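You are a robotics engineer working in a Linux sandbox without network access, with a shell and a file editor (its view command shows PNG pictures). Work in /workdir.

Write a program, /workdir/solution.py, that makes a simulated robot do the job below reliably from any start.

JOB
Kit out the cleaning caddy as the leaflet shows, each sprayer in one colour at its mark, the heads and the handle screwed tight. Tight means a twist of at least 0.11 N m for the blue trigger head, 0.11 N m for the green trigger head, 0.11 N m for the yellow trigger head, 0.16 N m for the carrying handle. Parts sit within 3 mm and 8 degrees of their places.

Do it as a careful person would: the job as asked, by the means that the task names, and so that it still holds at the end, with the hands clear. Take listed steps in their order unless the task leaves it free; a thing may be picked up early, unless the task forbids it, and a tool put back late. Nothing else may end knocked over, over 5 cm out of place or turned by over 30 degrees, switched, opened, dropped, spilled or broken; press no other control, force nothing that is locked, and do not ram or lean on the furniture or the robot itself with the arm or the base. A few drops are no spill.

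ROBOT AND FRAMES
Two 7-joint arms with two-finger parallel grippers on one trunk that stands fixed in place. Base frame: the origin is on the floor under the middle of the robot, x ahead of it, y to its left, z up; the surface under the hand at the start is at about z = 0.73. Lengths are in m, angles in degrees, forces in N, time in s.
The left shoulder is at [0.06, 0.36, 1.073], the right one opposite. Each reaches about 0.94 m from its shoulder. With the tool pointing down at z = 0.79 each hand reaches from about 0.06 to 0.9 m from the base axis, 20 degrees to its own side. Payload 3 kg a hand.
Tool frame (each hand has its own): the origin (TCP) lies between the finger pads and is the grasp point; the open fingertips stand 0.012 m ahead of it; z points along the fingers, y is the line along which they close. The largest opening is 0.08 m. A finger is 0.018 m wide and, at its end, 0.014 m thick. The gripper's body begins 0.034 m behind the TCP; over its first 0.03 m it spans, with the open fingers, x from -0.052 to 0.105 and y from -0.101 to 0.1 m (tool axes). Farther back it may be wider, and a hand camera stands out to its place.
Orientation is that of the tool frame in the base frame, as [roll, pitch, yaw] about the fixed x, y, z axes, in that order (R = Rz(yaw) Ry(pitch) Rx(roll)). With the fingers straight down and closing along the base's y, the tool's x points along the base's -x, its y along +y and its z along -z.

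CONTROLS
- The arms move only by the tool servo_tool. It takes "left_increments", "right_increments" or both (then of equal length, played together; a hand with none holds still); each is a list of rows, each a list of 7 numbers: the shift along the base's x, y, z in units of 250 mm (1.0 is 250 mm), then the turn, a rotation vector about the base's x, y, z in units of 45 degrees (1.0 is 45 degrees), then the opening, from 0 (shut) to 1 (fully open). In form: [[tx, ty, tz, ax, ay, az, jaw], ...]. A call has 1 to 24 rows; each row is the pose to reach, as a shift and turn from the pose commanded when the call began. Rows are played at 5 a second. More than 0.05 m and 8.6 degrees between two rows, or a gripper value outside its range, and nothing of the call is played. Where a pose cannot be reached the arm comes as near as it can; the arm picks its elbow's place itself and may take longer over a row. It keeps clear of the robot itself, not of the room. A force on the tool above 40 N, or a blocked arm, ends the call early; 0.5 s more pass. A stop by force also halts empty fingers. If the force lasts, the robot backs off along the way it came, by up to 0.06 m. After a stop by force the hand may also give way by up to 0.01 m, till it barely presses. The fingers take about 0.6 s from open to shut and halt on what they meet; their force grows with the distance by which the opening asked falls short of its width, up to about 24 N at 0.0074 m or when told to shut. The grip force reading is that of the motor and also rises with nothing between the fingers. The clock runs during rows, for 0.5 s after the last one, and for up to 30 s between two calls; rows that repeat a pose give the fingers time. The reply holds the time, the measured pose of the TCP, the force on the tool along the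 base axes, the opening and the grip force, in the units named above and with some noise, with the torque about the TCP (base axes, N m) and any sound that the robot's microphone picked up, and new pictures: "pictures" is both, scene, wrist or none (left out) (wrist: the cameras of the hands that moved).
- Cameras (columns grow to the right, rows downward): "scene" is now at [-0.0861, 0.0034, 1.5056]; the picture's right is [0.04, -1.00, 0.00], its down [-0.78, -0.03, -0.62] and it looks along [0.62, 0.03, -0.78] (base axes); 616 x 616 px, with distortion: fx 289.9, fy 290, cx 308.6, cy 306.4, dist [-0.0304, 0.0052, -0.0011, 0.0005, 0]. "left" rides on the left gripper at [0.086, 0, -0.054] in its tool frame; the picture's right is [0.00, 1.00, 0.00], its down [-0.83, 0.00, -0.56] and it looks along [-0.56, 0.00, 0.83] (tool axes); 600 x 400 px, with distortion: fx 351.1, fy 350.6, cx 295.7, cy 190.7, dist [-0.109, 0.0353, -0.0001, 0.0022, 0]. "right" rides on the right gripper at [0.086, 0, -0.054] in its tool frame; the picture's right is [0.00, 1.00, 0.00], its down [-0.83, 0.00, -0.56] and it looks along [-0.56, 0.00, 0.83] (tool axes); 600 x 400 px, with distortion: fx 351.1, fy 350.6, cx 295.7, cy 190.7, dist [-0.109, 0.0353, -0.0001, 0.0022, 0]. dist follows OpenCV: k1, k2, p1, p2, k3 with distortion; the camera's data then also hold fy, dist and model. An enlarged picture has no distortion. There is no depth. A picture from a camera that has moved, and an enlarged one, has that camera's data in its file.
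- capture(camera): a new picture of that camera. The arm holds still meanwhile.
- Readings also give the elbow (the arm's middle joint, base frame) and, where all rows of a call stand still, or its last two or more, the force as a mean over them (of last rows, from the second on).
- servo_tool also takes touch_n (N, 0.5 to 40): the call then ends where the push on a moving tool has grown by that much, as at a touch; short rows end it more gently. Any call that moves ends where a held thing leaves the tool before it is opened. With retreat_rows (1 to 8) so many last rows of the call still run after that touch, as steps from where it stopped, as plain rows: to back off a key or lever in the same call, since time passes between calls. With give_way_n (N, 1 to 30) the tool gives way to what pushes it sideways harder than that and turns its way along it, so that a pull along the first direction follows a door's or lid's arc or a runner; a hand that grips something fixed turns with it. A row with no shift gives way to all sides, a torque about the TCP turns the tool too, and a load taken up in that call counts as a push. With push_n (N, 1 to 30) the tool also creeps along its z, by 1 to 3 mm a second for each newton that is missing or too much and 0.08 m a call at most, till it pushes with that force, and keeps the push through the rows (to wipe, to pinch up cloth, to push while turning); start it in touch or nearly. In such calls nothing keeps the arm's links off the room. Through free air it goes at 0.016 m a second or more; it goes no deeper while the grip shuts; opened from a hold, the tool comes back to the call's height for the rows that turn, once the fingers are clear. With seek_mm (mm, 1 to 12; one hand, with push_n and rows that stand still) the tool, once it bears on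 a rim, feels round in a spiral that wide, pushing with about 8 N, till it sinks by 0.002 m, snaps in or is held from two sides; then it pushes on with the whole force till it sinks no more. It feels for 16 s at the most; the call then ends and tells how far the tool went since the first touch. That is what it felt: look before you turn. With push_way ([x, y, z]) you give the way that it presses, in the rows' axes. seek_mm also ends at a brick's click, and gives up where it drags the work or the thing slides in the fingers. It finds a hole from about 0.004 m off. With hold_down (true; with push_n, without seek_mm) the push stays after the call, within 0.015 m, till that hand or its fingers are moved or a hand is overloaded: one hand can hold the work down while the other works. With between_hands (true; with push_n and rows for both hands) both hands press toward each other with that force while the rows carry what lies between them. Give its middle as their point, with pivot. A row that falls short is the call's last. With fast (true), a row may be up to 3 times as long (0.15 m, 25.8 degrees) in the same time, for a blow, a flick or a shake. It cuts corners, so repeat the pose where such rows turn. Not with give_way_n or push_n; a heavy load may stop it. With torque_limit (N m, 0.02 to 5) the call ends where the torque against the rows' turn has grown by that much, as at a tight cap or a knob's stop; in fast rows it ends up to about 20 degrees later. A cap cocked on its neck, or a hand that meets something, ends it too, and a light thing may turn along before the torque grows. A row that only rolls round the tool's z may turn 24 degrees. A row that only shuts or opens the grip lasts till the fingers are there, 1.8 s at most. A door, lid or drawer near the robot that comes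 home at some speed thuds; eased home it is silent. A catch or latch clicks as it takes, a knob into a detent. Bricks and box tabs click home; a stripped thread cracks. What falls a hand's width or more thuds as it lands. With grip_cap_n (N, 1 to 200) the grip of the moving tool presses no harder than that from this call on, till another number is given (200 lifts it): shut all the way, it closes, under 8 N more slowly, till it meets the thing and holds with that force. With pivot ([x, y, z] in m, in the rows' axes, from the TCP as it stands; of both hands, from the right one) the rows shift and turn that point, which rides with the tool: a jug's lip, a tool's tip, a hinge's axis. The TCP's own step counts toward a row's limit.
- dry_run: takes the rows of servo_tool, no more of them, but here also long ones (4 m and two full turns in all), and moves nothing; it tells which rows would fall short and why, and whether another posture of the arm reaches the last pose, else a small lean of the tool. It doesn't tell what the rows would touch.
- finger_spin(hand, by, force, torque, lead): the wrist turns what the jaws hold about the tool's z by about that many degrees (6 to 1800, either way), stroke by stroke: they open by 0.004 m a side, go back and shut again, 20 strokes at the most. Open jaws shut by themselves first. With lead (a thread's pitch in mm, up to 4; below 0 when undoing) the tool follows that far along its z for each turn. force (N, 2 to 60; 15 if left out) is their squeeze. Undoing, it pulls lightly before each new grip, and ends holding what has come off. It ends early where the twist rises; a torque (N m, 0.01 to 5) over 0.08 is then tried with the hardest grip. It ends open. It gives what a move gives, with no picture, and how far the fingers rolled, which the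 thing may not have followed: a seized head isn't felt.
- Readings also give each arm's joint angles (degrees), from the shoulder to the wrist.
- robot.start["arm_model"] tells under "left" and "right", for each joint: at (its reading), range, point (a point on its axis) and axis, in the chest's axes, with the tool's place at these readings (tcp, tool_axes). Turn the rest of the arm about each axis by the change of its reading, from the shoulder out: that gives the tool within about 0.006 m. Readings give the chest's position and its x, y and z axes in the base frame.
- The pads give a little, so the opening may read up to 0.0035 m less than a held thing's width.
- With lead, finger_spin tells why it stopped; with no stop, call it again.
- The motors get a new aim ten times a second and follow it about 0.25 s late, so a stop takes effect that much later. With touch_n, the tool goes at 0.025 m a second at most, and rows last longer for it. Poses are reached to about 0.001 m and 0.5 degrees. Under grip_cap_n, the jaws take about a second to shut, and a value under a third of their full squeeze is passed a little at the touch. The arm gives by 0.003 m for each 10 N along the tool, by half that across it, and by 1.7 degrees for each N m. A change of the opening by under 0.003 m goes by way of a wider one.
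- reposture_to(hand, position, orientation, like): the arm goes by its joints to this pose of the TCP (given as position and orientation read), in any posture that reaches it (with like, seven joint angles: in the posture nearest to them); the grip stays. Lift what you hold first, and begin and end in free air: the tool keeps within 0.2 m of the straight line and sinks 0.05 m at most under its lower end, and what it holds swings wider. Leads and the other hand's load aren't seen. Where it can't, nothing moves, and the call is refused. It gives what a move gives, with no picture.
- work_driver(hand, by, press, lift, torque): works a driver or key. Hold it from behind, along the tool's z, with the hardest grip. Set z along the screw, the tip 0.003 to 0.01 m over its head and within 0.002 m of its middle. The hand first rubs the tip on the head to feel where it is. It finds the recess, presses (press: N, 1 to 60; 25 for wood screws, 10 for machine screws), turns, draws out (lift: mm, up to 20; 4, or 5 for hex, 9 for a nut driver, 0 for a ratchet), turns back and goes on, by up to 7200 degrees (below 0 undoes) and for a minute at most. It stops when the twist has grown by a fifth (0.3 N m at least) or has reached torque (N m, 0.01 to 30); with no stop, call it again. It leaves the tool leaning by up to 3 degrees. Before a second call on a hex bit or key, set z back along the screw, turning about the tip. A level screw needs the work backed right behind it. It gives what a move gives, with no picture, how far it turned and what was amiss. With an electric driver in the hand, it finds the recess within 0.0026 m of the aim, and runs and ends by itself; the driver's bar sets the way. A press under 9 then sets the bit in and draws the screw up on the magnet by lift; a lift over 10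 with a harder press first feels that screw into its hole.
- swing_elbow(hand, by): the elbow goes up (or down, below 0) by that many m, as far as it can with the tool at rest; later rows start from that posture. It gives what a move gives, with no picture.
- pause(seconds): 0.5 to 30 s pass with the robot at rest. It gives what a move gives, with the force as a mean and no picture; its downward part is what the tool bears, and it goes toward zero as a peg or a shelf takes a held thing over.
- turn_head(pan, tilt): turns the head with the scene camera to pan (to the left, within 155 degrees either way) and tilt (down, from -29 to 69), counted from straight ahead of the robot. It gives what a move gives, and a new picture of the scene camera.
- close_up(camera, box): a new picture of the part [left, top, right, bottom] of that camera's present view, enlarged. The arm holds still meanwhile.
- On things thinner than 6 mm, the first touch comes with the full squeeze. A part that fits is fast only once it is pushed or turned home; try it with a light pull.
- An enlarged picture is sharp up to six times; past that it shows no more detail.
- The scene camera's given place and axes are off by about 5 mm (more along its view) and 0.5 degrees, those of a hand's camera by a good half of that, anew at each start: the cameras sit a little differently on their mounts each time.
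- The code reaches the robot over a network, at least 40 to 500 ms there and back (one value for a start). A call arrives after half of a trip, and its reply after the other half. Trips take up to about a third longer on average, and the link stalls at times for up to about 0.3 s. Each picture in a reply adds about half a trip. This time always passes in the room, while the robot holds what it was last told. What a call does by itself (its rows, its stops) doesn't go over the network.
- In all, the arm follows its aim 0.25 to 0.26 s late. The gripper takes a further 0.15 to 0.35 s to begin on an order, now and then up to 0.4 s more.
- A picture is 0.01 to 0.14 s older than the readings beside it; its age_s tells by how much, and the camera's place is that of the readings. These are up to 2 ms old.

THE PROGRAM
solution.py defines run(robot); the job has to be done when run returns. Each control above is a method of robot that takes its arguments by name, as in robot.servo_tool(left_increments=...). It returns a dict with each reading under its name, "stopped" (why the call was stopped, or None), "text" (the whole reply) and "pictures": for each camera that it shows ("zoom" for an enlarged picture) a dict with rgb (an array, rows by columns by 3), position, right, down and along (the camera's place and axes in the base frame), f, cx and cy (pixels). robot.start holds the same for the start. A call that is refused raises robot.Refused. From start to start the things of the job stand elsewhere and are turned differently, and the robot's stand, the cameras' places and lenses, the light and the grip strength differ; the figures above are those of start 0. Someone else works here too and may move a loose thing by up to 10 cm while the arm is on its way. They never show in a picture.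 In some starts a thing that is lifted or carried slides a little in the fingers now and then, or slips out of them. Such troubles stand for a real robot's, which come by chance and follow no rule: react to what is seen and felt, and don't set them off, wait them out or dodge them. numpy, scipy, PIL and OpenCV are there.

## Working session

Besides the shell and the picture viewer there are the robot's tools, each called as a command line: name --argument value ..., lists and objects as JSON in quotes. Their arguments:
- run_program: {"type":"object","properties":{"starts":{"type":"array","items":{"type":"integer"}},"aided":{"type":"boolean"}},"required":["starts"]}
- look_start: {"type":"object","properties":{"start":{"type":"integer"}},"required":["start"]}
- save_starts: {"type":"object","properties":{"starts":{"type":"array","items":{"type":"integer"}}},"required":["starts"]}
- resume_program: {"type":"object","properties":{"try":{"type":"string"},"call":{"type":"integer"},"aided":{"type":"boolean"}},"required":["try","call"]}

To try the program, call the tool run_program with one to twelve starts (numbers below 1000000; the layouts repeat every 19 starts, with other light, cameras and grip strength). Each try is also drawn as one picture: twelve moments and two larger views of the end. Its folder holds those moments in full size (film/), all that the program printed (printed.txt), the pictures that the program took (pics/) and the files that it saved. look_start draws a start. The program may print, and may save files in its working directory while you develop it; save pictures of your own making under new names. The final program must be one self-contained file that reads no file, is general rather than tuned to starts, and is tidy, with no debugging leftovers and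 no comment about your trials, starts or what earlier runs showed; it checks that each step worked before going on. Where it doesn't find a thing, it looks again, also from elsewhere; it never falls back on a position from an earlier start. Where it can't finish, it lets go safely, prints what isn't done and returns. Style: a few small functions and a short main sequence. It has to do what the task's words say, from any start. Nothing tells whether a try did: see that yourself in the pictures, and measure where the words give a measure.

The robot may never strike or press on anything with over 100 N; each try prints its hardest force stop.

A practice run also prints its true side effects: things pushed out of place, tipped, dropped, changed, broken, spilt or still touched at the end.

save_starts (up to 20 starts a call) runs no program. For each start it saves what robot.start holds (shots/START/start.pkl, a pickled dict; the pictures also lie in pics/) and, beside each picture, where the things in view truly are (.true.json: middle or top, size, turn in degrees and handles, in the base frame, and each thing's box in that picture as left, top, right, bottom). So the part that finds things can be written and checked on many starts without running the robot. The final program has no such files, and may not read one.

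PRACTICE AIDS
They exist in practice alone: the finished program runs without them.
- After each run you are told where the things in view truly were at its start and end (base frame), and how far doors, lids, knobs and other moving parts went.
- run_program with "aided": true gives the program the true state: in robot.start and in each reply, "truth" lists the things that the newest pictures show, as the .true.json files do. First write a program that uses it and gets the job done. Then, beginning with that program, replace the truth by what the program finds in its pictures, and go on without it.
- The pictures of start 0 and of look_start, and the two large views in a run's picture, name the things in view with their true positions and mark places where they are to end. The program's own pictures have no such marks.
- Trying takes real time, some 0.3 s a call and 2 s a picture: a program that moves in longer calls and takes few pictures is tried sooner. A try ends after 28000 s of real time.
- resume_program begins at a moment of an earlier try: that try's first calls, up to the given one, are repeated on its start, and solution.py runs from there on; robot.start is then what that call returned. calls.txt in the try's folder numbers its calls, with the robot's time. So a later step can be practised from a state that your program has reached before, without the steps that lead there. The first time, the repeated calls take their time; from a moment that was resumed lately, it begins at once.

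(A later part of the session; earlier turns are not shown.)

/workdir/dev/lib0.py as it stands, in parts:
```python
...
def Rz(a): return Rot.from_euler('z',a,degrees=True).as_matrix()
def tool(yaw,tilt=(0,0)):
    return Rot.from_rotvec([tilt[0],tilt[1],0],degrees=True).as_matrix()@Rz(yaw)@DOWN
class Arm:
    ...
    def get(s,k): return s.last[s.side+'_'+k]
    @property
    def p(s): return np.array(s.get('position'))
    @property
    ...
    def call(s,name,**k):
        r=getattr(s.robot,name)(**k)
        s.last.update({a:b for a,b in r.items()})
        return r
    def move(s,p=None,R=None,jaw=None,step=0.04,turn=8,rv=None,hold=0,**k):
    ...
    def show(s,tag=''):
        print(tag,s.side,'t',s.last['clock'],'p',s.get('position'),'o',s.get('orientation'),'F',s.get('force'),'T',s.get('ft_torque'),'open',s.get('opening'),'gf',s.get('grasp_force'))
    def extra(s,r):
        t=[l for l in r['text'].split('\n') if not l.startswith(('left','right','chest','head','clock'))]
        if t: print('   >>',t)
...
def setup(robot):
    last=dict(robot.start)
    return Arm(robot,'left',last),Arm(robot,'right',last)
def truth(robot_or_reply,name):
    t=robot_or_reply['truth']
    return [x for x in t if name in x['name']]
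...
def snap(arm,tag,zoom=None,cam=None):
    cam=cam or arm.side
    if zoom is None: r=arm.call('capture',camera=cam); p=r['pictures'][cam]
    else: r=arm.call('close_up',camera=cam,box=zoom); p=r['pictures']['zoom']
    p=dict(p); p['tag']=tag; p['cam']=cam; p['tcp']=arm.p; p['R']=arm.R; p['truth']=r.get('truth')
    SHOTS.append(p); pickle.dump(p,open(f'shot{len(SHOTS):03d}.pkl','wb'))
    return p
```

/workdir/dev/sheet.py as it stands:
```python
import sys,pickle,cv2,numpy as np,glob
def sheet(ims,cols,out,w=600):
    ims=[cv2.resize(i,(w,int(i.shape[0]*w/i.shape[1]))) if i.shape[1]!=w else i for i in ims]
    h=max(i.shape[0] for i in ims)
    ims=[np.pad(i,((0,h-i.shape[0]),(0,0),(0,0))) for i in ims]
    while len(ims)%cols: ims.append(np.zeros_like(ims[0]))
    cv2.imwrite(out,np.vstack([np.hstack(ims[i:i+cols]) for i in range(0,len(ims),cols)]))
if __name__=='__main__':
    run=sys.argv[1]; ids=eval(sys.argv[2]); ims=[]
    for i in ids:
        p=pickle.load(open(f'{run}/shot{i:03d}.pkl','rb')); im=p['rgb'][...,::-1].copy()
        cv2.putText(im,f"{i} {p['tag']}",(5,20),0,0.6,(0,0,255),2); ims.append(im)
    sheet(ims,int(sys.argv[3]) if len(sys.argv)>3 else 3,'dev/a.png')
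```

View /workdir/dev/b.png

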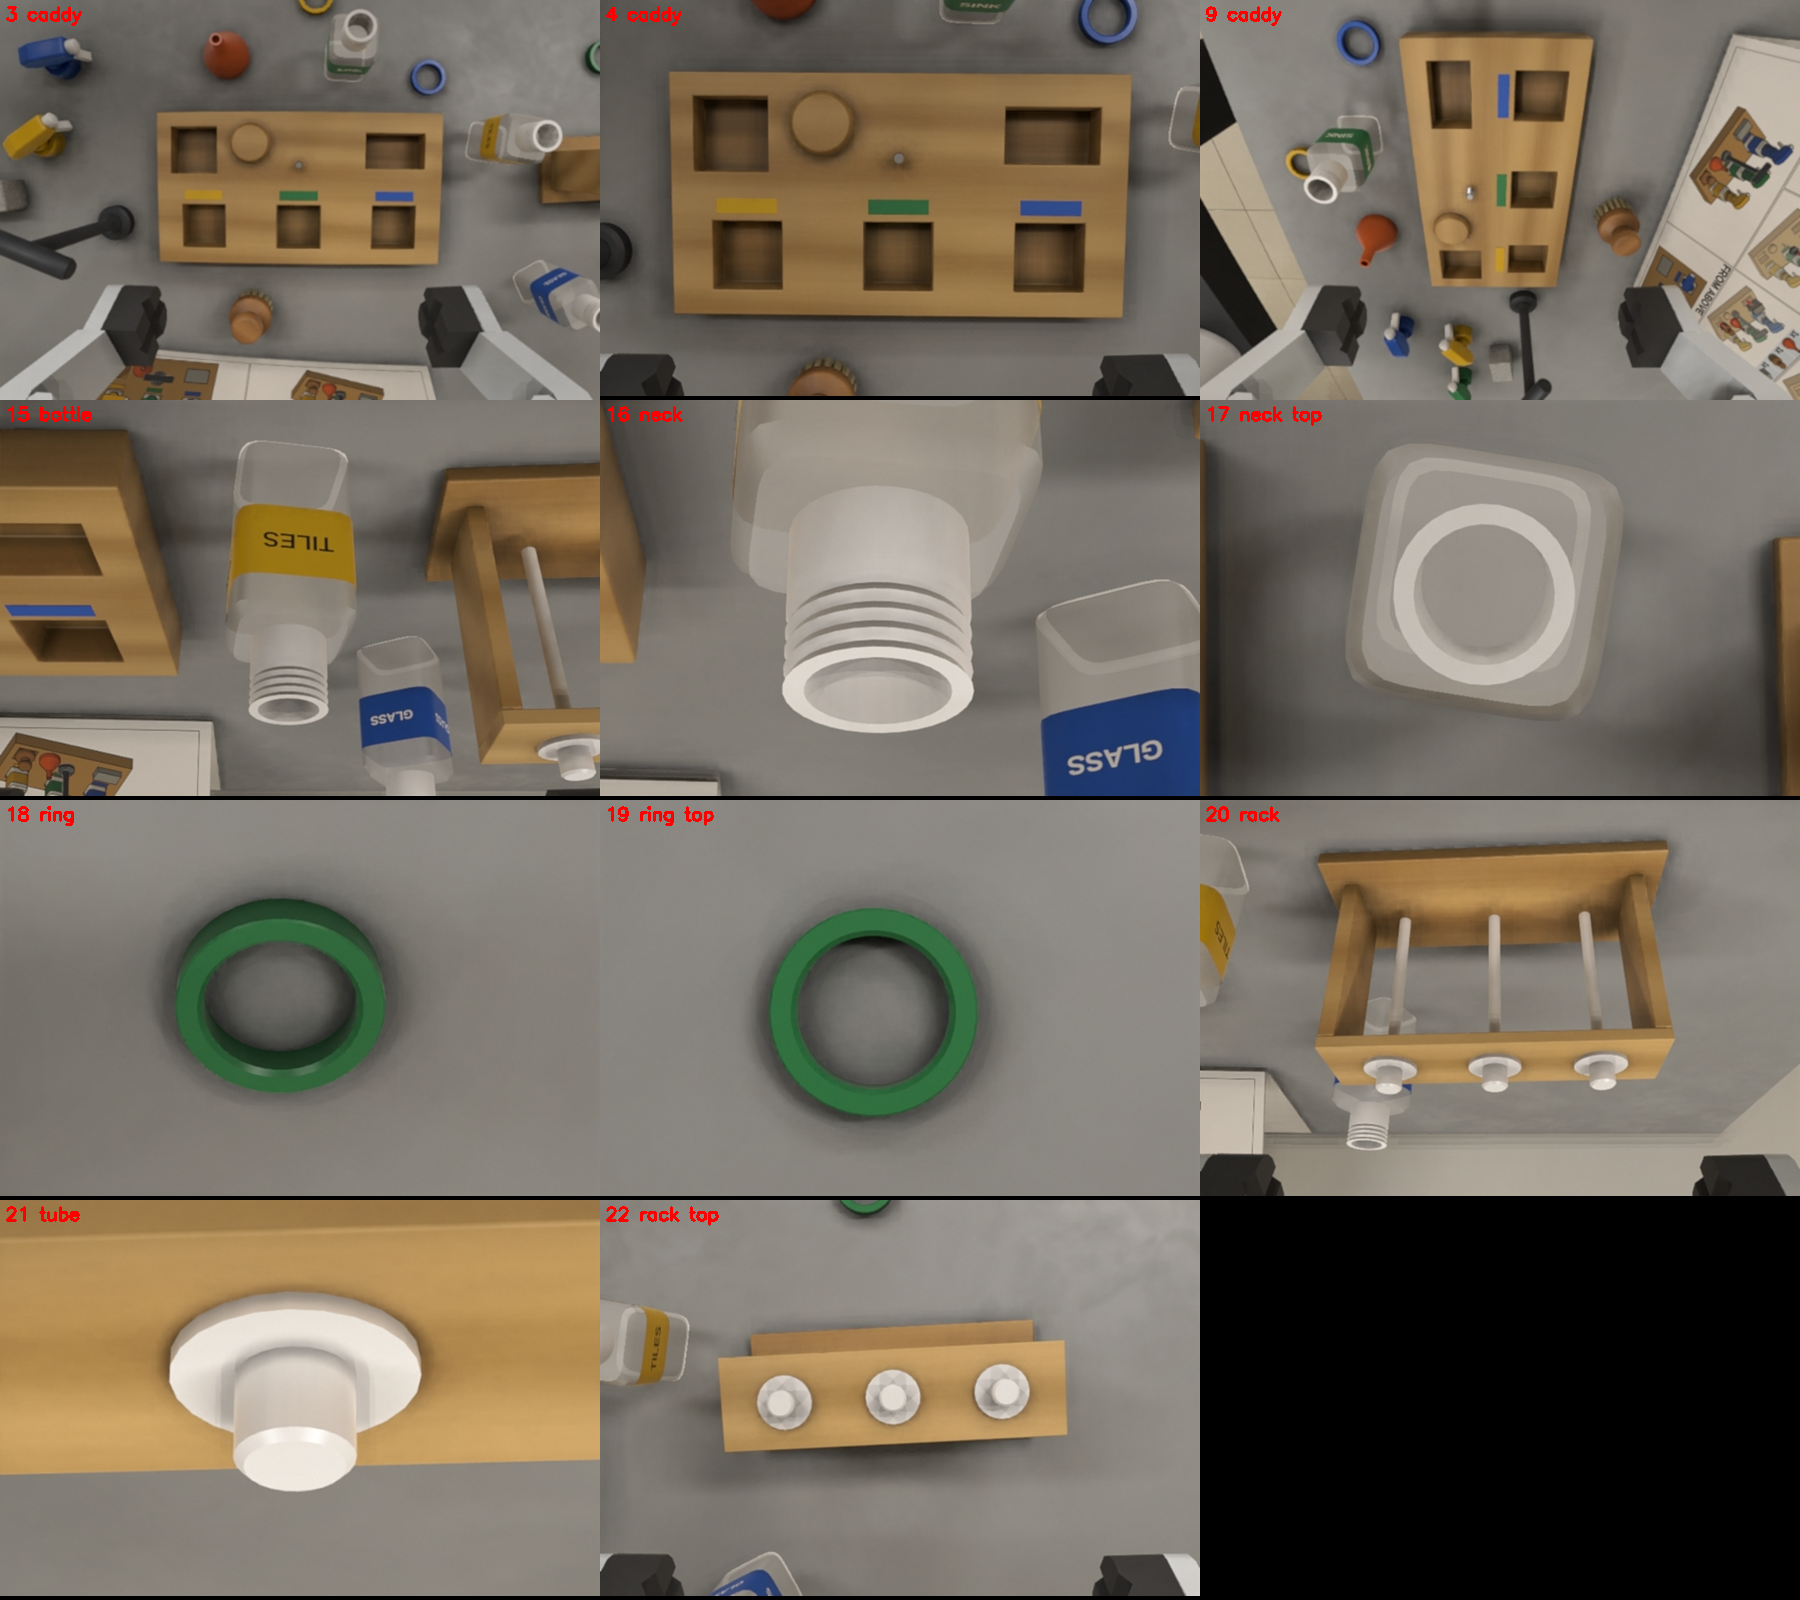

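View /workdir/dev/a.png

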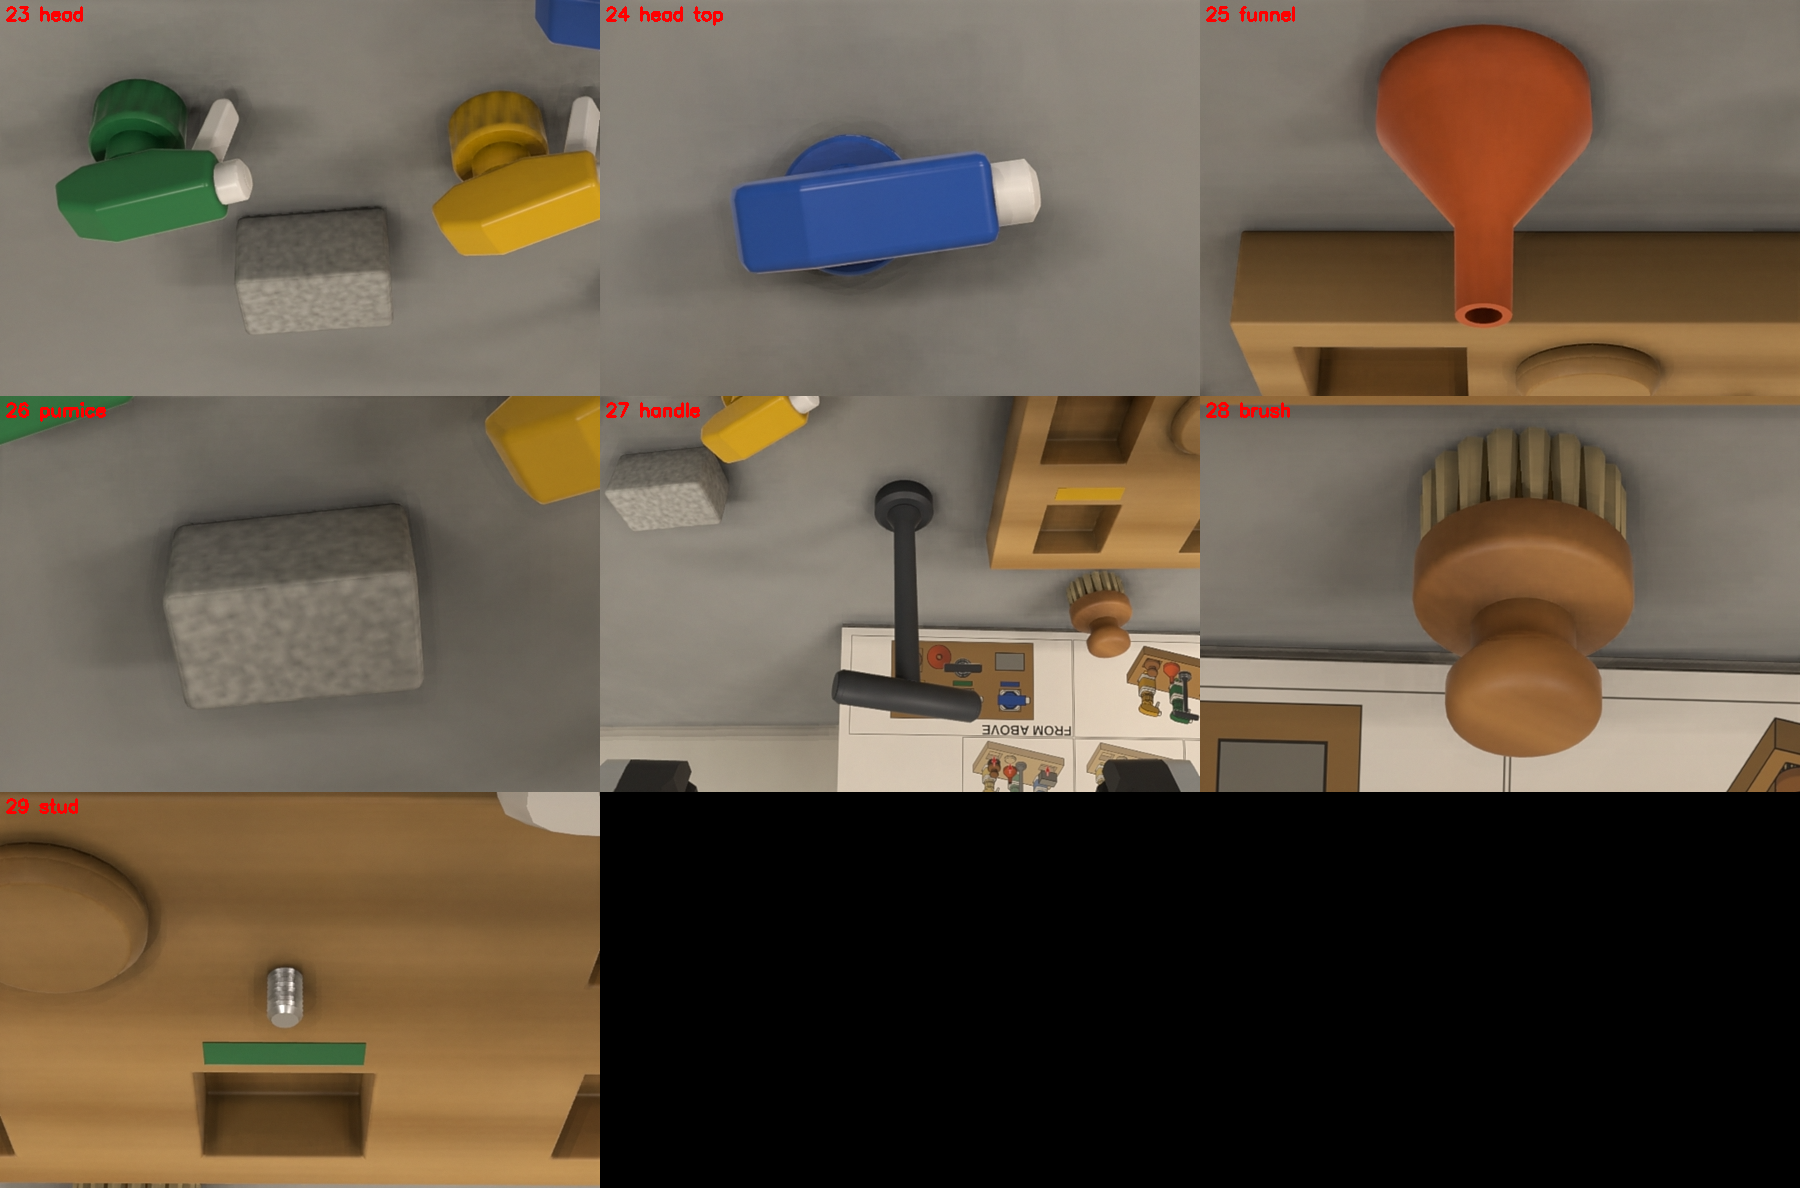

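```bash
cd /workdir; cat > dev/vis0.py <<'E'
import numpy as np, cv2, pickle
from scipy.spatial.transform import Rotation as Rot
from scipy.optimize import least_squares
from scipy.ndimage import map_coordinates
def load(run,i): return pickle.load(open(f'/workdir/runs/{run}/shot{i:03d}.pkl','rb'))
def camof(p,cal=None):
    A=np.array([p['right'],p['down'],p['along']]).T
    A=Rot.from_matrix(A).as_matrix()
    o=np.array(p['position'],float)
    if cal is not None:
        o=o+A@cal[:3]; A=A@Rot.from_rotvec(cal[3:6]).as_matrix()
    return o,A
def proj(p,X,cal=None):
    o,A=camof(p,cal); q=(np.asarray(X)-o)@A
    x,y=q[...,0]/q[...,2],q[...,1]/q[...,2]
    if cal is not None and len(cal)>6: x=x*(1+cal[6]); y=y*(1+cal[6])
    if 'dist' in p:
        k1,k2,p1,p2,k3=p['dist']; r=x*x+y*y; g=1+k1*r+k2*r*r
        x,y=x*g+2*p1*x*y+p2*(r+2*x*x),y*g+p1*(r+2*y*y)+2*p2*x*y
    return np.stack([p['f']*x+p['cx'],p.get('fy',p['f'])*y+p['cy']],-1)
def rect(p,o,ex,ey,xr,yr,s=4,cal=None,grid=10):
    xs=np.arange(xr[0]*s,xr[1]*s)/s; ys=np.arange(yr[1]*s,yr[0]*s,-1)/s
    X=np.array(o)+xs[None,:,None]*np.array(ex)/1000+ys[:,None,None]*np.array(ey)/1000
    uv=proj(p,X,cal).astype(np.float32)
    im=cv2.remap(p['rgb'],uv[...,0],uv[...,1],cv2.INTER_CUBIC)[...,::-1].copy()
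    ov=im.copy()
    if grid:
      for x in range(int(np.ceil(xr[0]/grid))*grid,xr[1],grid):
        u=int((x-xr[0])*s); cv2.line(ov,(u,0),(u,im.shape[0]),(255,255,0),1); cv2.putText(im,str(x),(u-8,12),0,0.35,(0,0,255),1); cv2.putText(ov,str(x),(u-8,12),0,0.35,(0,0,255),1)
      for y in range(int(np.ceil(yr[0]/grid))*grid,yr[1],grid):
        v=int((yr[1]-y)*s); cv2.line(ov,(0,v),(im.shape[1],v),(255,255,0),1); cv2.putText(im,str(y),(0,v+4),0,0.35,(0,0,255),1);cv2.putText(ov,str(y),(0,v+4),0,0.35,(0,0,255),1)
    return cv2.addWeighted(im,0.7,ov,0.3,0)
def edges(p,uv,n,reach):
    t=np.arange(-reach-1,reach+1.01,0.5)
    S=uv[:,None]+t[None,:,None]*n[:,None]
    im=cv2.GaussianBlur(p['rgb'].astype(np.float32),(0,0),0.7)
    prof=np.stack([map_coordinates(im[...,c],[S[...,1],S[...,0]],order=1,mode='nearest') for c in range(3)],-1)
    g=np.linalg.norm(prof[:,2:]-prof[:,:-2],axis=-1); t=t[1:-1]
    k=np.clip(g.argmax(1),1,len(t)-2); i=np.arange(len(g))
    a,b,c=g[i,k-1],g[i,k],g[i,k+1]
    d=t[k]+0.25*np.clip((a-c)/np.minimum(a-2*b+c,-1e-6),-2,2)
    h,w=p['rgb'].shape[:2]
    ok=(uv[:,0]>3)&(uv[:,0]<w-3)&(uv[:,1]>3)&(uv[:,1]<h-3)
    return d,b*ok
E
python3 - <<'E'
import sys; sys.path.insert(0,'/workdir/dev')
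from vis0 import *
p=load('004_start0',4)
cv2.imwrite('/workdir/dev/a.png',rect(p,[0.585,-0.007,0.76],[0,-1,0],[1,0,0],(-160,160),(-90,90),5))
E
```

```text
(no output)
```

View /workdir/dev/a.png

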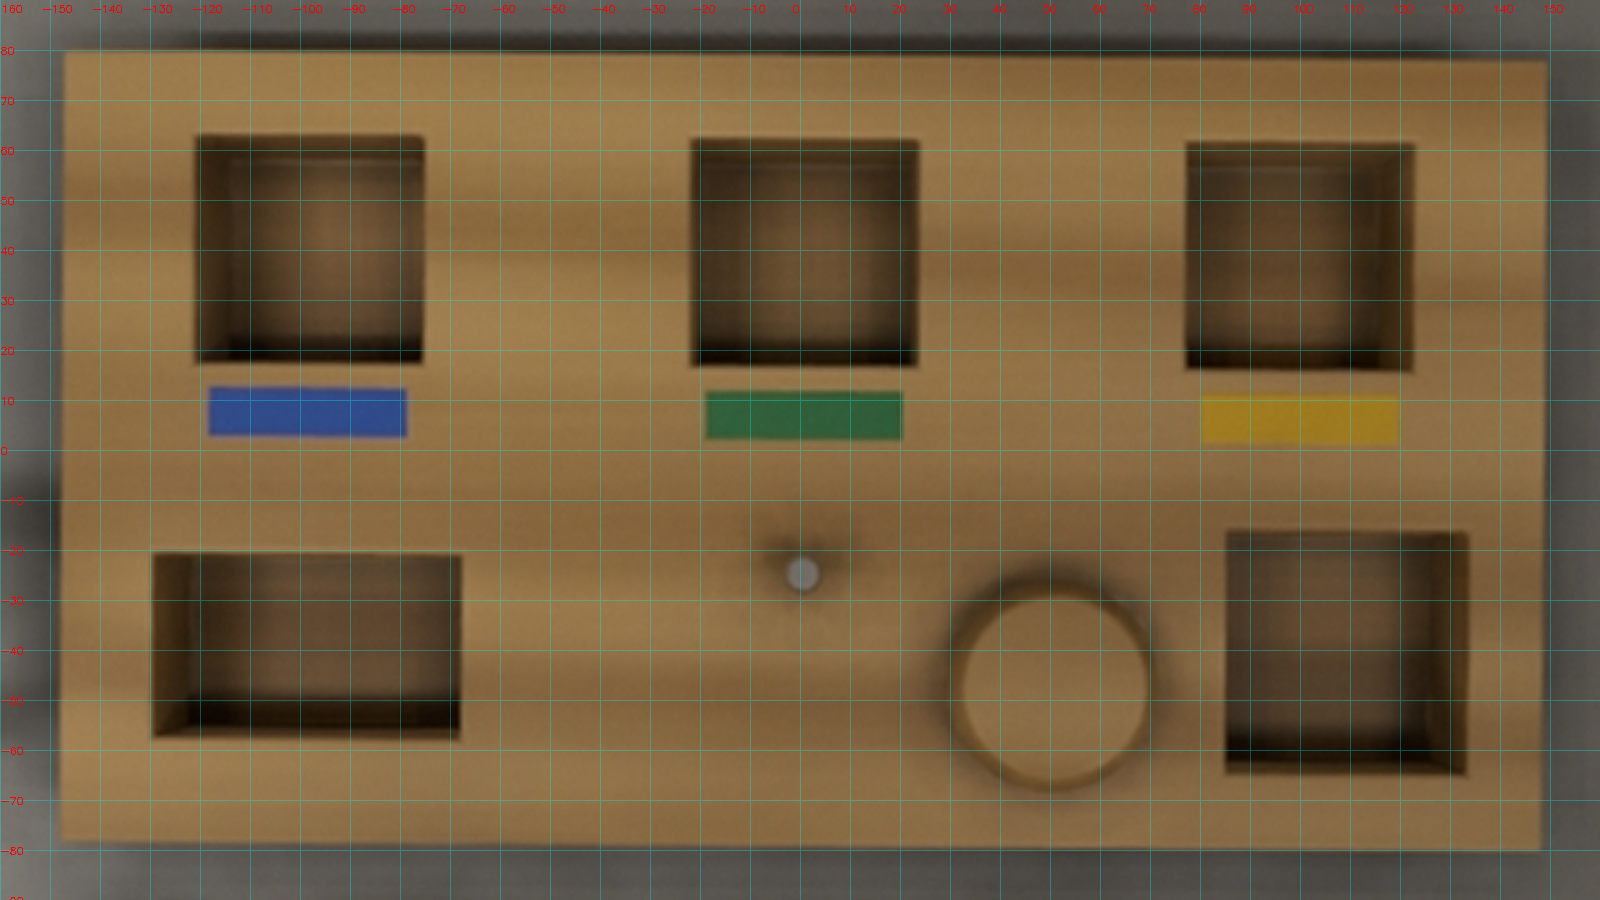

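```bash
cd /workdir; cat > dev/ba.py <<'E'
import sys; sys.path.insert(0,'/workdir/dev')
from vis0 import *
np.set_printoptions(precision=2,suppress=True,linewidth=160)
P=[load('004_start0',i) for i in range(1,15)]
rects=np.array([[-100,40,46,46],[0,40,46,46],[100,40,46,46],[-100,7.5,40,10],[0,7.5,40,10],[100,7.5,40,10],[-100,-40,62,37],[110,-40,49,49]],float)
def model(rects):
    X=[];T=[]
    for cx,cy,w,h in list(rects)+[[0,0,300,160]]:
        for s in np.linspace(-.38,.38,8):
            for sg in(-.5,.5):
                X+= [[cx+s*w,cy+sg*h,0],[cx+sg*w,cy+s*h,0]]; T+=[[1,0,0],[0,1,0]]
    return np.array(X)/1000,np.array(T,float)
def world(v,free):
    X,T=model(rects+(v[11:].reshape(-1,4) if free else 0))
    R=Rot.from_euler('z',-90+v[3],degrees=True).as_matrix()
    return X@R.T+[0.585,-0.007,0.76]+v[:3]/1000,T@R.T
cal=lambda v:np.r_[v[4:7]/1000,np.radians(v[7:10]),v[10]/100]
v=np.zeros(11+32)
for it,(reach,free) in enumerate([(8,0),(4,0),(3,0),(3,1),(2,1)]):
    obs=[]
    X,T=world(v,free)
    for p in P:
        uv=proj(p,X,cal(v)); t=proj(p,X+T*1e-3,cal(v))-uv; t/=np.linalg.norm(t,axis=1)[:,None]; n=t[:,::-1]*[1,-1]
        d,g=edges(p,uv,n,reach); obs.append((uv+n*d[:,None],n,g>8))
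    def res(u,split=False):
        X,_=world(u,free)
        r=[((proj(p,X,cal(u))-o)*n).sum(1)[k] for p,(o,n,k) in zip(P,obs)]
        return r if split else np.concatenate(r+[u[11:]*0.01])
    s=least_squares(res,v,loss='cauchy',f_scale=0.4); v=s.x
    print(v[:11],np.array([np.median(abs(r)) for r in res(v,True)]))
print(rects+v[11:].reshape(-1,4))
J=s.jac; print(np.sqrt(np.diag(np.linalg.inv(J.T@J)))[:11]*0.3)
np.save('/workdir/dev/calL0.npy',cal(v))
E
python3 dev/ba.py
```

```text
[-0.14  0.06 -1.08 -0.51  2.01  0.88 -1.54  0.13 -0.2   0.11 -0.24] [0.31 0.26 0.18 0.25 0.24 0.36 0.34 0.47 0.26 0.4  0.42 0.4  0.23 0.27]
[-0.2   0.07 -0.98 -0.5   2.08  0.82 -1.48  0.12 -0.2   0.11 -0.28] [0.26 0.27 0.21 0.23 0.22 0.36 0.33 0.45 0.22 0.39 0.32 0.4  0.2  0.24]
[-0.21  0.07 -1.01 -0.5   2.08  0.8  -1.29  0.12 -0.2   0.1  -0.33] [0.25 0.27 0.22 0.24 0.23 0.35 0.34 0.45 0.21 0.39 0.31 0.37 0.2  0.25]
[-0.12  0.07 -1.06 -0.53  1.96  0.93 -1.65  0.15 -0.19  0.1  -0.44] [0.29 0.2  0.2  0.13 0.15 0.23 0.3  0.29 0.22 0.21 0.31 0.4  0.23 0.21]
[-0.12  0.07 -1.04 -0.55  1.96  0.99 -1.69  0.15 -0.19  0.12 -0.44] [0.27 0.19 0.22 0.14 0.13 0.24 0.24 0.3  0.21 0.24 0.32 0.4  0.18 0.22]
[[-100.26   40.05   46.5    46.23]
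 [  -0.09   40.09   46.31   46.28]
 [ 100.11   40.13   46.36   46.39]
 [-100.23    7.16   40.02    9.84]
 [   0.1     7.25   39.99    9.86]
 [ 100.45    7.31   39.85    9.94]
 [-100.26  -40.16   62.45   37.5 ]
 [ 110.34  -40.08   49.2    49.45]]
[0.03 0.03 0.05 0.06 0.19 0.1  0.38 0.02 0.03 0.05 0.11]
```

```bash
cd /workdir; cat >> dev/ba.py <<'E'
for p,(o,n,k) in zip(P,obs):
    def r1(w):
        u=v.copy(); u[:4]+=w[:4]
        X,_=world(u,1); return ((proj(p,X,cal(u))-o)*n).sum(1)[k]
    s=least_squares(r1,np.zeros(4),loss='cauchy',f_scale=0.4)
    print(s.x,np.median(abs(s.fun)).round(2),p['age_s'],p['tcp'])
E
python3 dev/ba.py | tail -14
```

```text
[ 0.07 -0.34 -0.33 -0.01] 0.13 0.029 [ 0.47 -0.01  1.  ]
[ 0.27 -0.1  -0.06  0.  ] 0.15 0.048 [ 0.47 -0.01  1.  ]
[-0.2  -0.15 -0.2   0.  ] 0.11 0.036 [ 0.61 -0.01  1.03]
[0.07 0.07 0.04 0.01] 0.11 0.022 [ 0.61 -0.01  1.03]
[-0.02  0.07 -0.18 -0.  ] 0.14 0.04 [0.58 0.11 1.  ]
[ 0.12 -0.05  0.2  -0.  ] 0.15 0.036 [0.58 0.11 1.  ]
[0.26 0.28 0.11 0.02] 0.13 0.018 [0.69 0.03 1.  ]
[ 0.19 -0.08  0.49 -0.01] 0.21 0.037 [0.69 0.03 1.  ]
[-0.19  0.14 -0.08  0.  ] 0.13 0.043 [0.58 0.11 1.  ]
[-0.04  0.06  0.44 -0.01] 0.2 0.039 [0.58 0.11 1.  ]
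[-0.34  0.2  -0.34 -0.02] 0.16 0.037 [ 0.47 -0.01  1.  ]
[-0.15  0.42  0.02  0.  ] 0.13 0.043 [ 0.47 -0.01  1.  ]
[ 0.33  0.09 -0.82 -0.  ] 0.12 0.029 [ 0.53 -0.11  1.  ]
[ 0.26  0.43 -0.51 -0.02] 0.18 0.039 [ 0.53 -0.11  1.  ]
```

```bash
cd /workdir; cat > dev/m1.py <<'E'
import sys; sys.path.insert(0,'/workdir/dev')
from vis0 import *
from sheet import sheet
cal=np.load('dev/calL0.npy'); r='004_start0'
def side(p,c,xr,yr,s,cal):
    o,A=camof(p,cal); d=np.array(c)-o; d[2]=0; d/=np.linalg.norm(d); ex=np.cross(d,[0,0,1])
    return rect(p,c,ex,[0,0,1],xr,yr,s,cal,5 if s>6 else 10)
ims=[rect(load(r,17),[0.534,0.205,0.834],[0,-1,0],[1,0,0],(-30,30),(-30,30),10,cal,5),
side(load(r,16),[0.534,0.205,0.73],(-30,30),(60,120),10,cal),
side(load(r,15),[0.534,0.205,0.73],(-60,60),(-10,110),5,cal),
rect(load(r,19),[0.433,0.343,0.738],[0,-1,0],[1,0,0],(-30,30),(-30,30),10,cal,5),
side(load(r,21),[0.561,0.361,0.73],(-20,20),(90,130),15,cal),
side(load(r,20),[0.561,0.361,0.73],(-100,100),(-30,130),3,cal),
rect(load(r,22),[0.561,0.361,0.836],[0,-1,0],[1,0,0],(-100,100),(-50,50),3,cal),
rect(load(r,24),[0.441,-0.269,0.783],[0,-1,0],[1,0,0],(-50,50),(-50,50),6),
side(load(r,25),[0.44,-0.086,0.73],(-40,40),(-15,65),7.5,None),
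side(load(r,28),[0.727,-0.06,0.73],(-45,45),(-15,75),6.67,None),
side(load(r,27),[0.63,-0.225,0.73],(-100,100),(-20,180),3,None),
side(load(r,29),[0.560,-0.007,0.76],(-20,20),(-15,25),15,None),
]
sheet(ims[:6],3,'dev/a.png');sheet(ims[6:],3,'dev/b.png')
E
python3 dev/m1.py
```

```text
(no output)
```

View /workdir/dev/a.png

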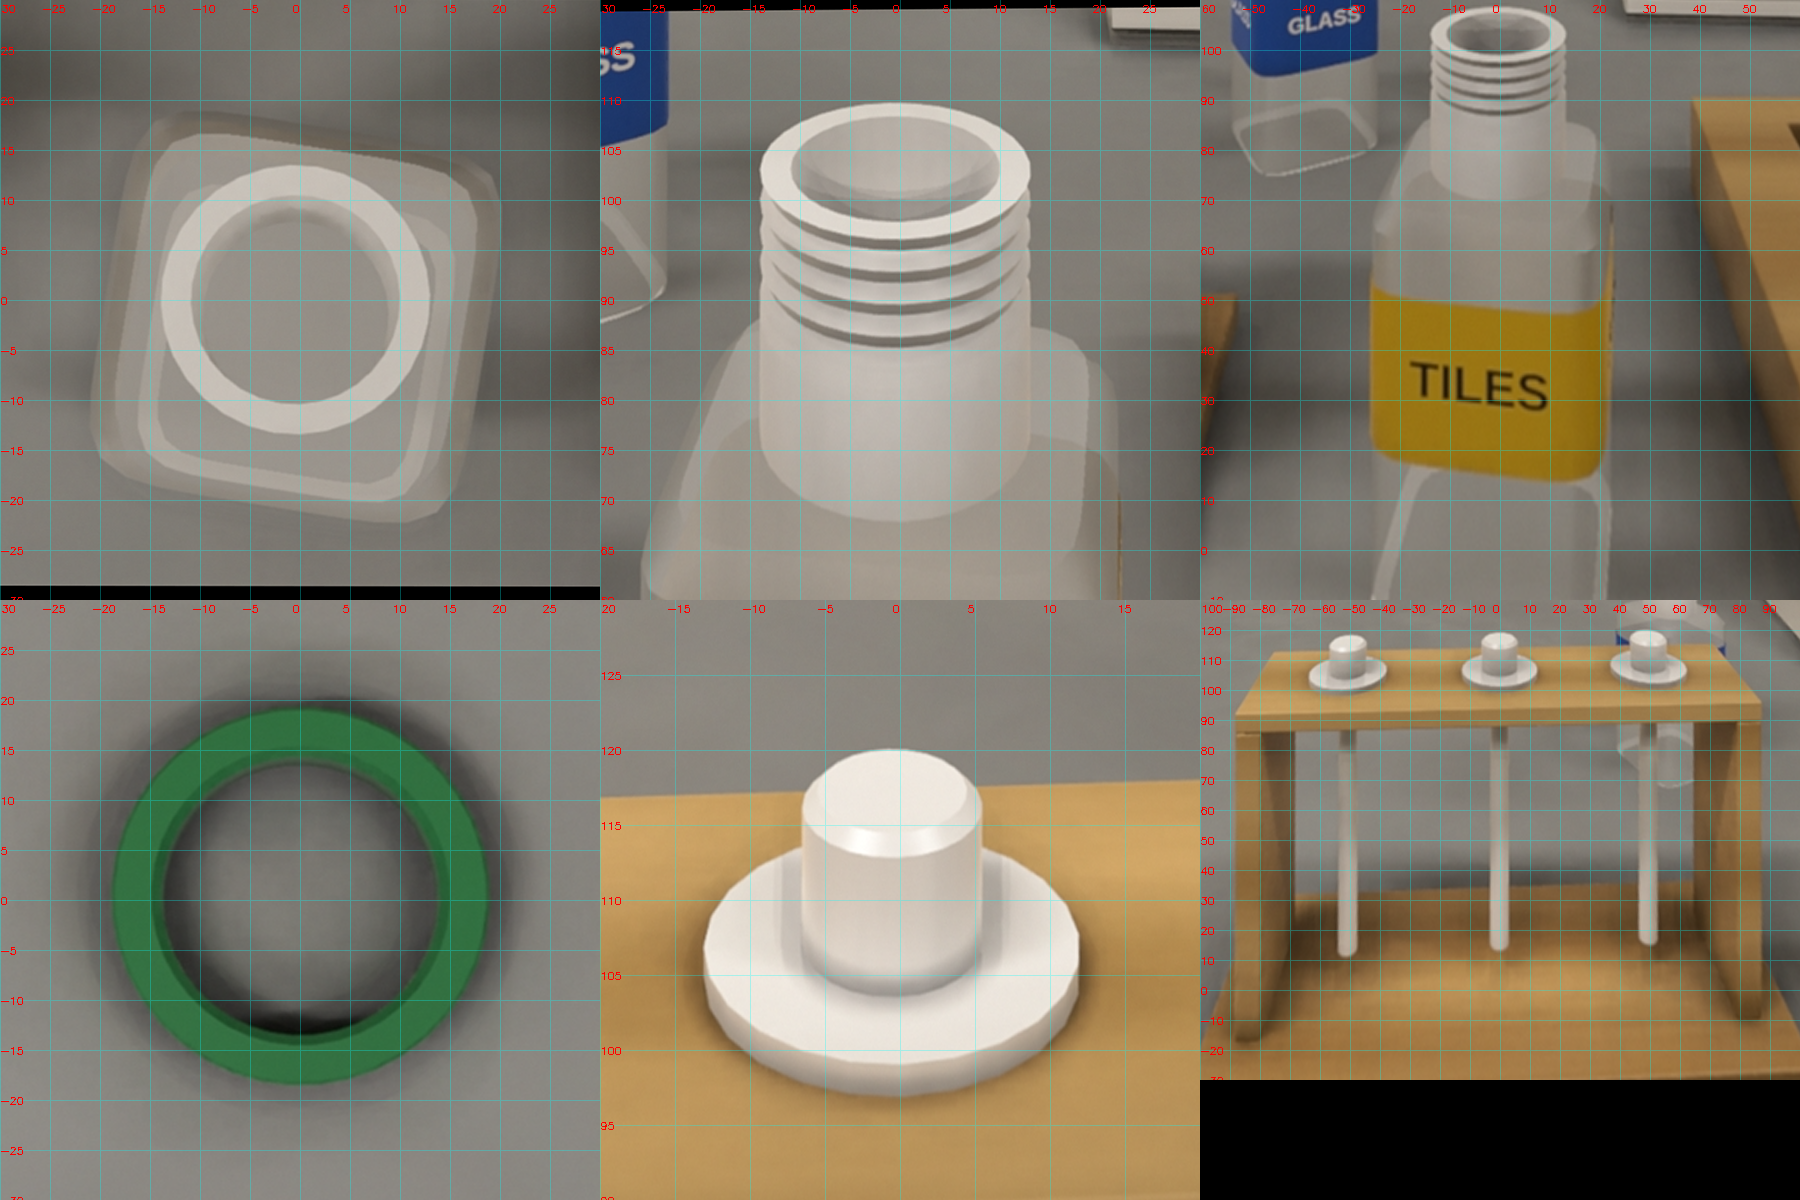

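View /workdir/dev/b.png

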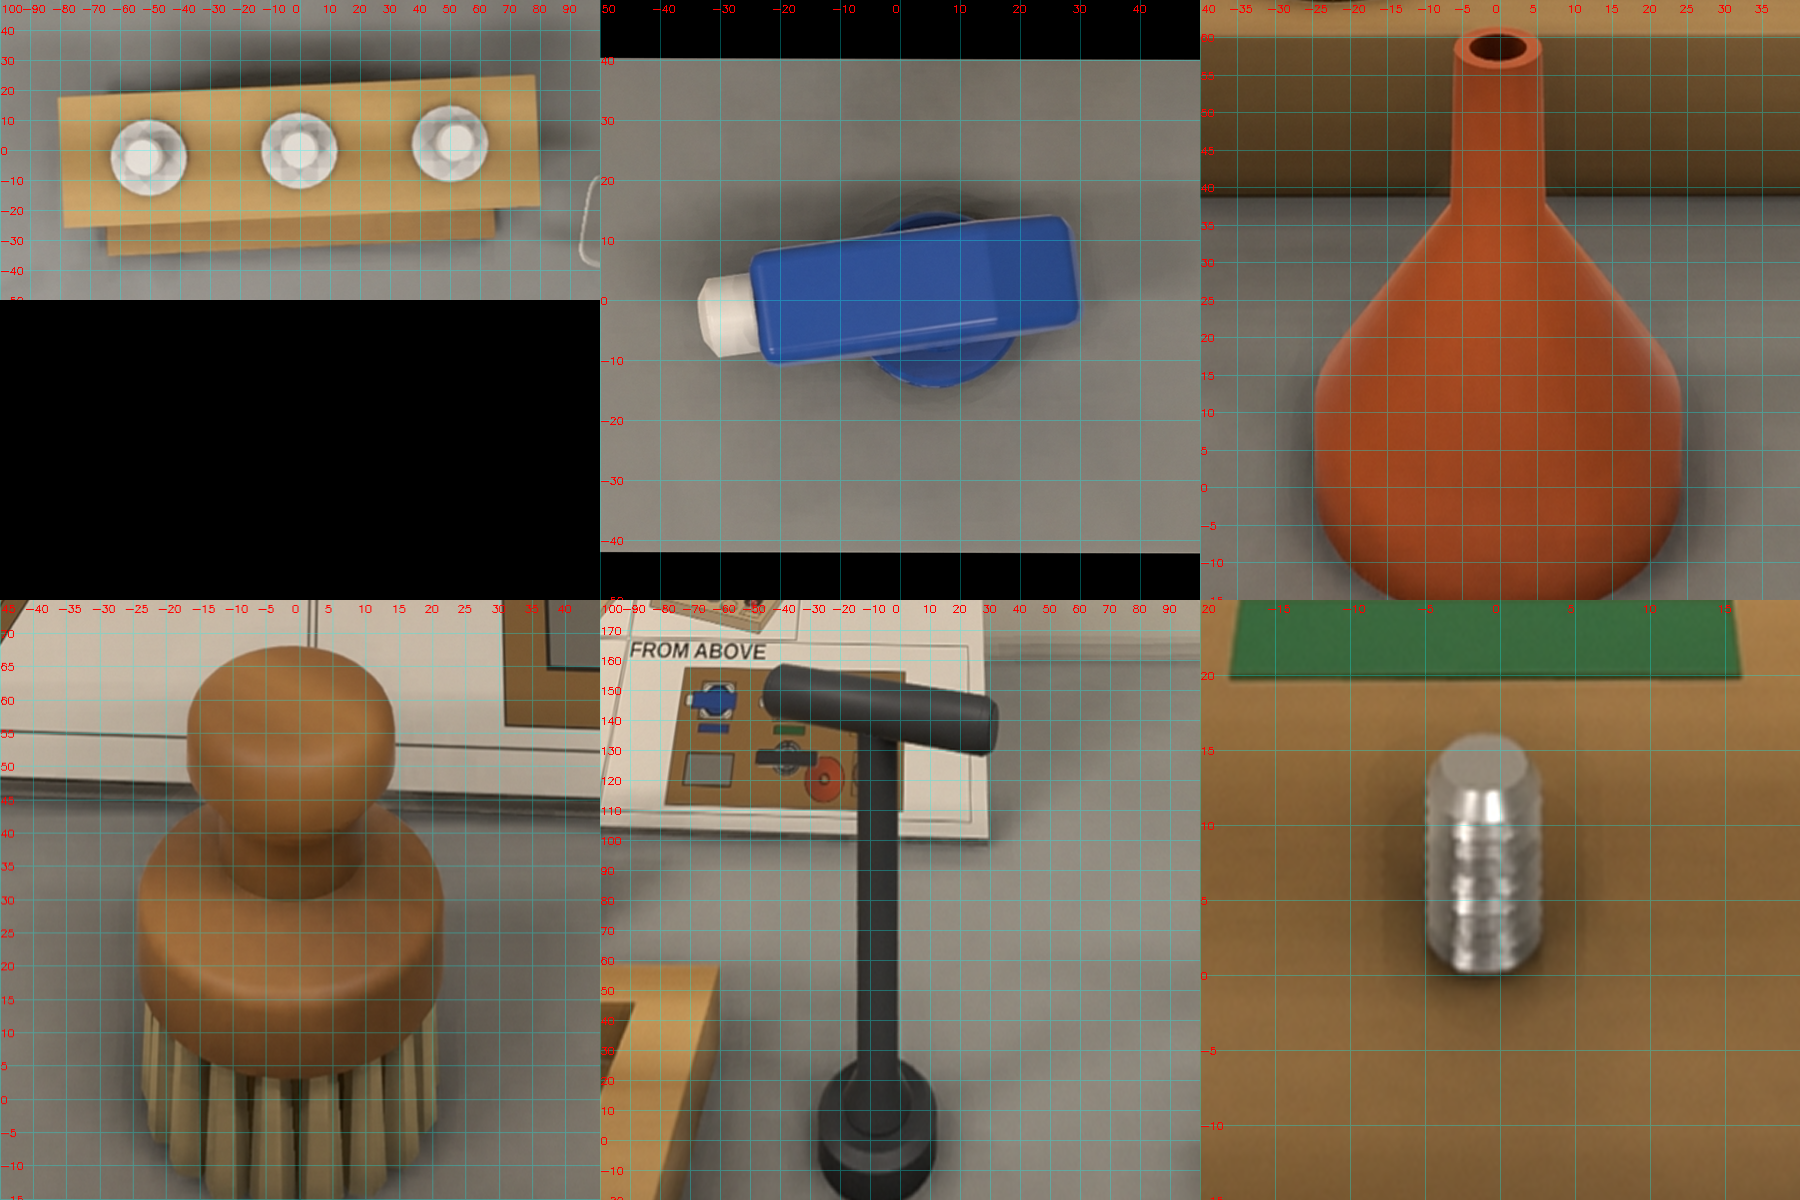

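```bash
cd /workdir; cat > dev/e2.py <<'E'
CAD=np.array([0.5849,-0.0069,0.73]); CYAW=-90.5
def cad(x,y,z): return CAD+Rz(CYAW)@np.array([x,y,z])/1000
def goto(A,p,R,jaw=None):
    A.move([p[0],p[1],p[2]],R,jaw); A.move(p,R,hold=1)
def pick(A,p,yaw,w,up=1.0):
    Rt=tool(yaw)
    A.move([A.p[0],A.p[1],up]); A.move([p[0],p[1],up],Rt,jaw=min(1,(w+0.025)/0.08))
    A.move(p+[0,0,0.02],Rt,hold=1); A.move(p,Rt,step=0.01,hold=1);A.show('at')
    r=A.move(jaw=0,hold=2); A.show('grip'); A.extra(r)
    snap(A,'grip')
    r=A.move([p[0],p[1],up]); A.show('up'); A.extra(r)
    snap(A,'held')
def put(A,p,yaw,w,above=0.03,up=1.0):
    Rt=tool(yaw)
    r=A.move([p[0],p[1],up],Rt); A.extra(r)
    A.move(p+[0,0,above],Rt,hold=1); A.move(p+[0,0,above],Rt,hold=1); A.show('above'); snap(A,'above')
    r=A.move(p-[0,0,0.003],Rt,step=0.004,touch_n=4); A.show('down'); A.extra(r); print('   dz mm',(A.p-p)*1000)
    A.move(jaw=min(1,(w+0.012)/0.08),hold=2); A.show('open')
    A.move([p[0],p[1],up]); r=A.call('capture',camera='scene')
    return r
def run(robot):
    L,R=setup(robot)
    T={x['name']:x for x in robot.start['truth']}
    tubes=truth(robot.start,'tube')
    R.move([0.4,-0.5,1.1])
    for i,c in enumerate(['blue','green','yellow']):
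        t=T[c+'-banded bottle']; y=(t['yaw']+45)%90-45
        pick(L,np.array([*t['centre'][:2],0.73+0.090]),y,0.027)
        r=put(L,cad(100*(i-1),40,10+90),-0.5,0.027); print(truth(r,c+'-banded'))
    B=[np.array(truth(r,c+'-banded')[0]['centre']) for c in ['blue','green','yellow']]
    for i,c in enumerate(['blue','green','yellow']):
        t=T[c+' neck ring']
        pick(L,np.array([*t['centre'][:2],0.73+0.0135]),0,0.037)
        r=put(L,cad(100*(i-1),40,10+76+13.5),0,0.037,0.036); print(truth(r,c+' neck'))
    for i,t in enumerate(tubes):
        pick(L,np.array([*t['centre'][:2],0.73+0.106+0.0135]),0,0.012)
        r=put(L,cad(100*(i-1),40,10+106+13.5),0,0.012,0.1); print(truth(r,'tube'))
    L.move([0.4,0.5,1.1])
E
cat dev/lib0.py dev/e2.py > solution.py
```

```text
(no output)
```

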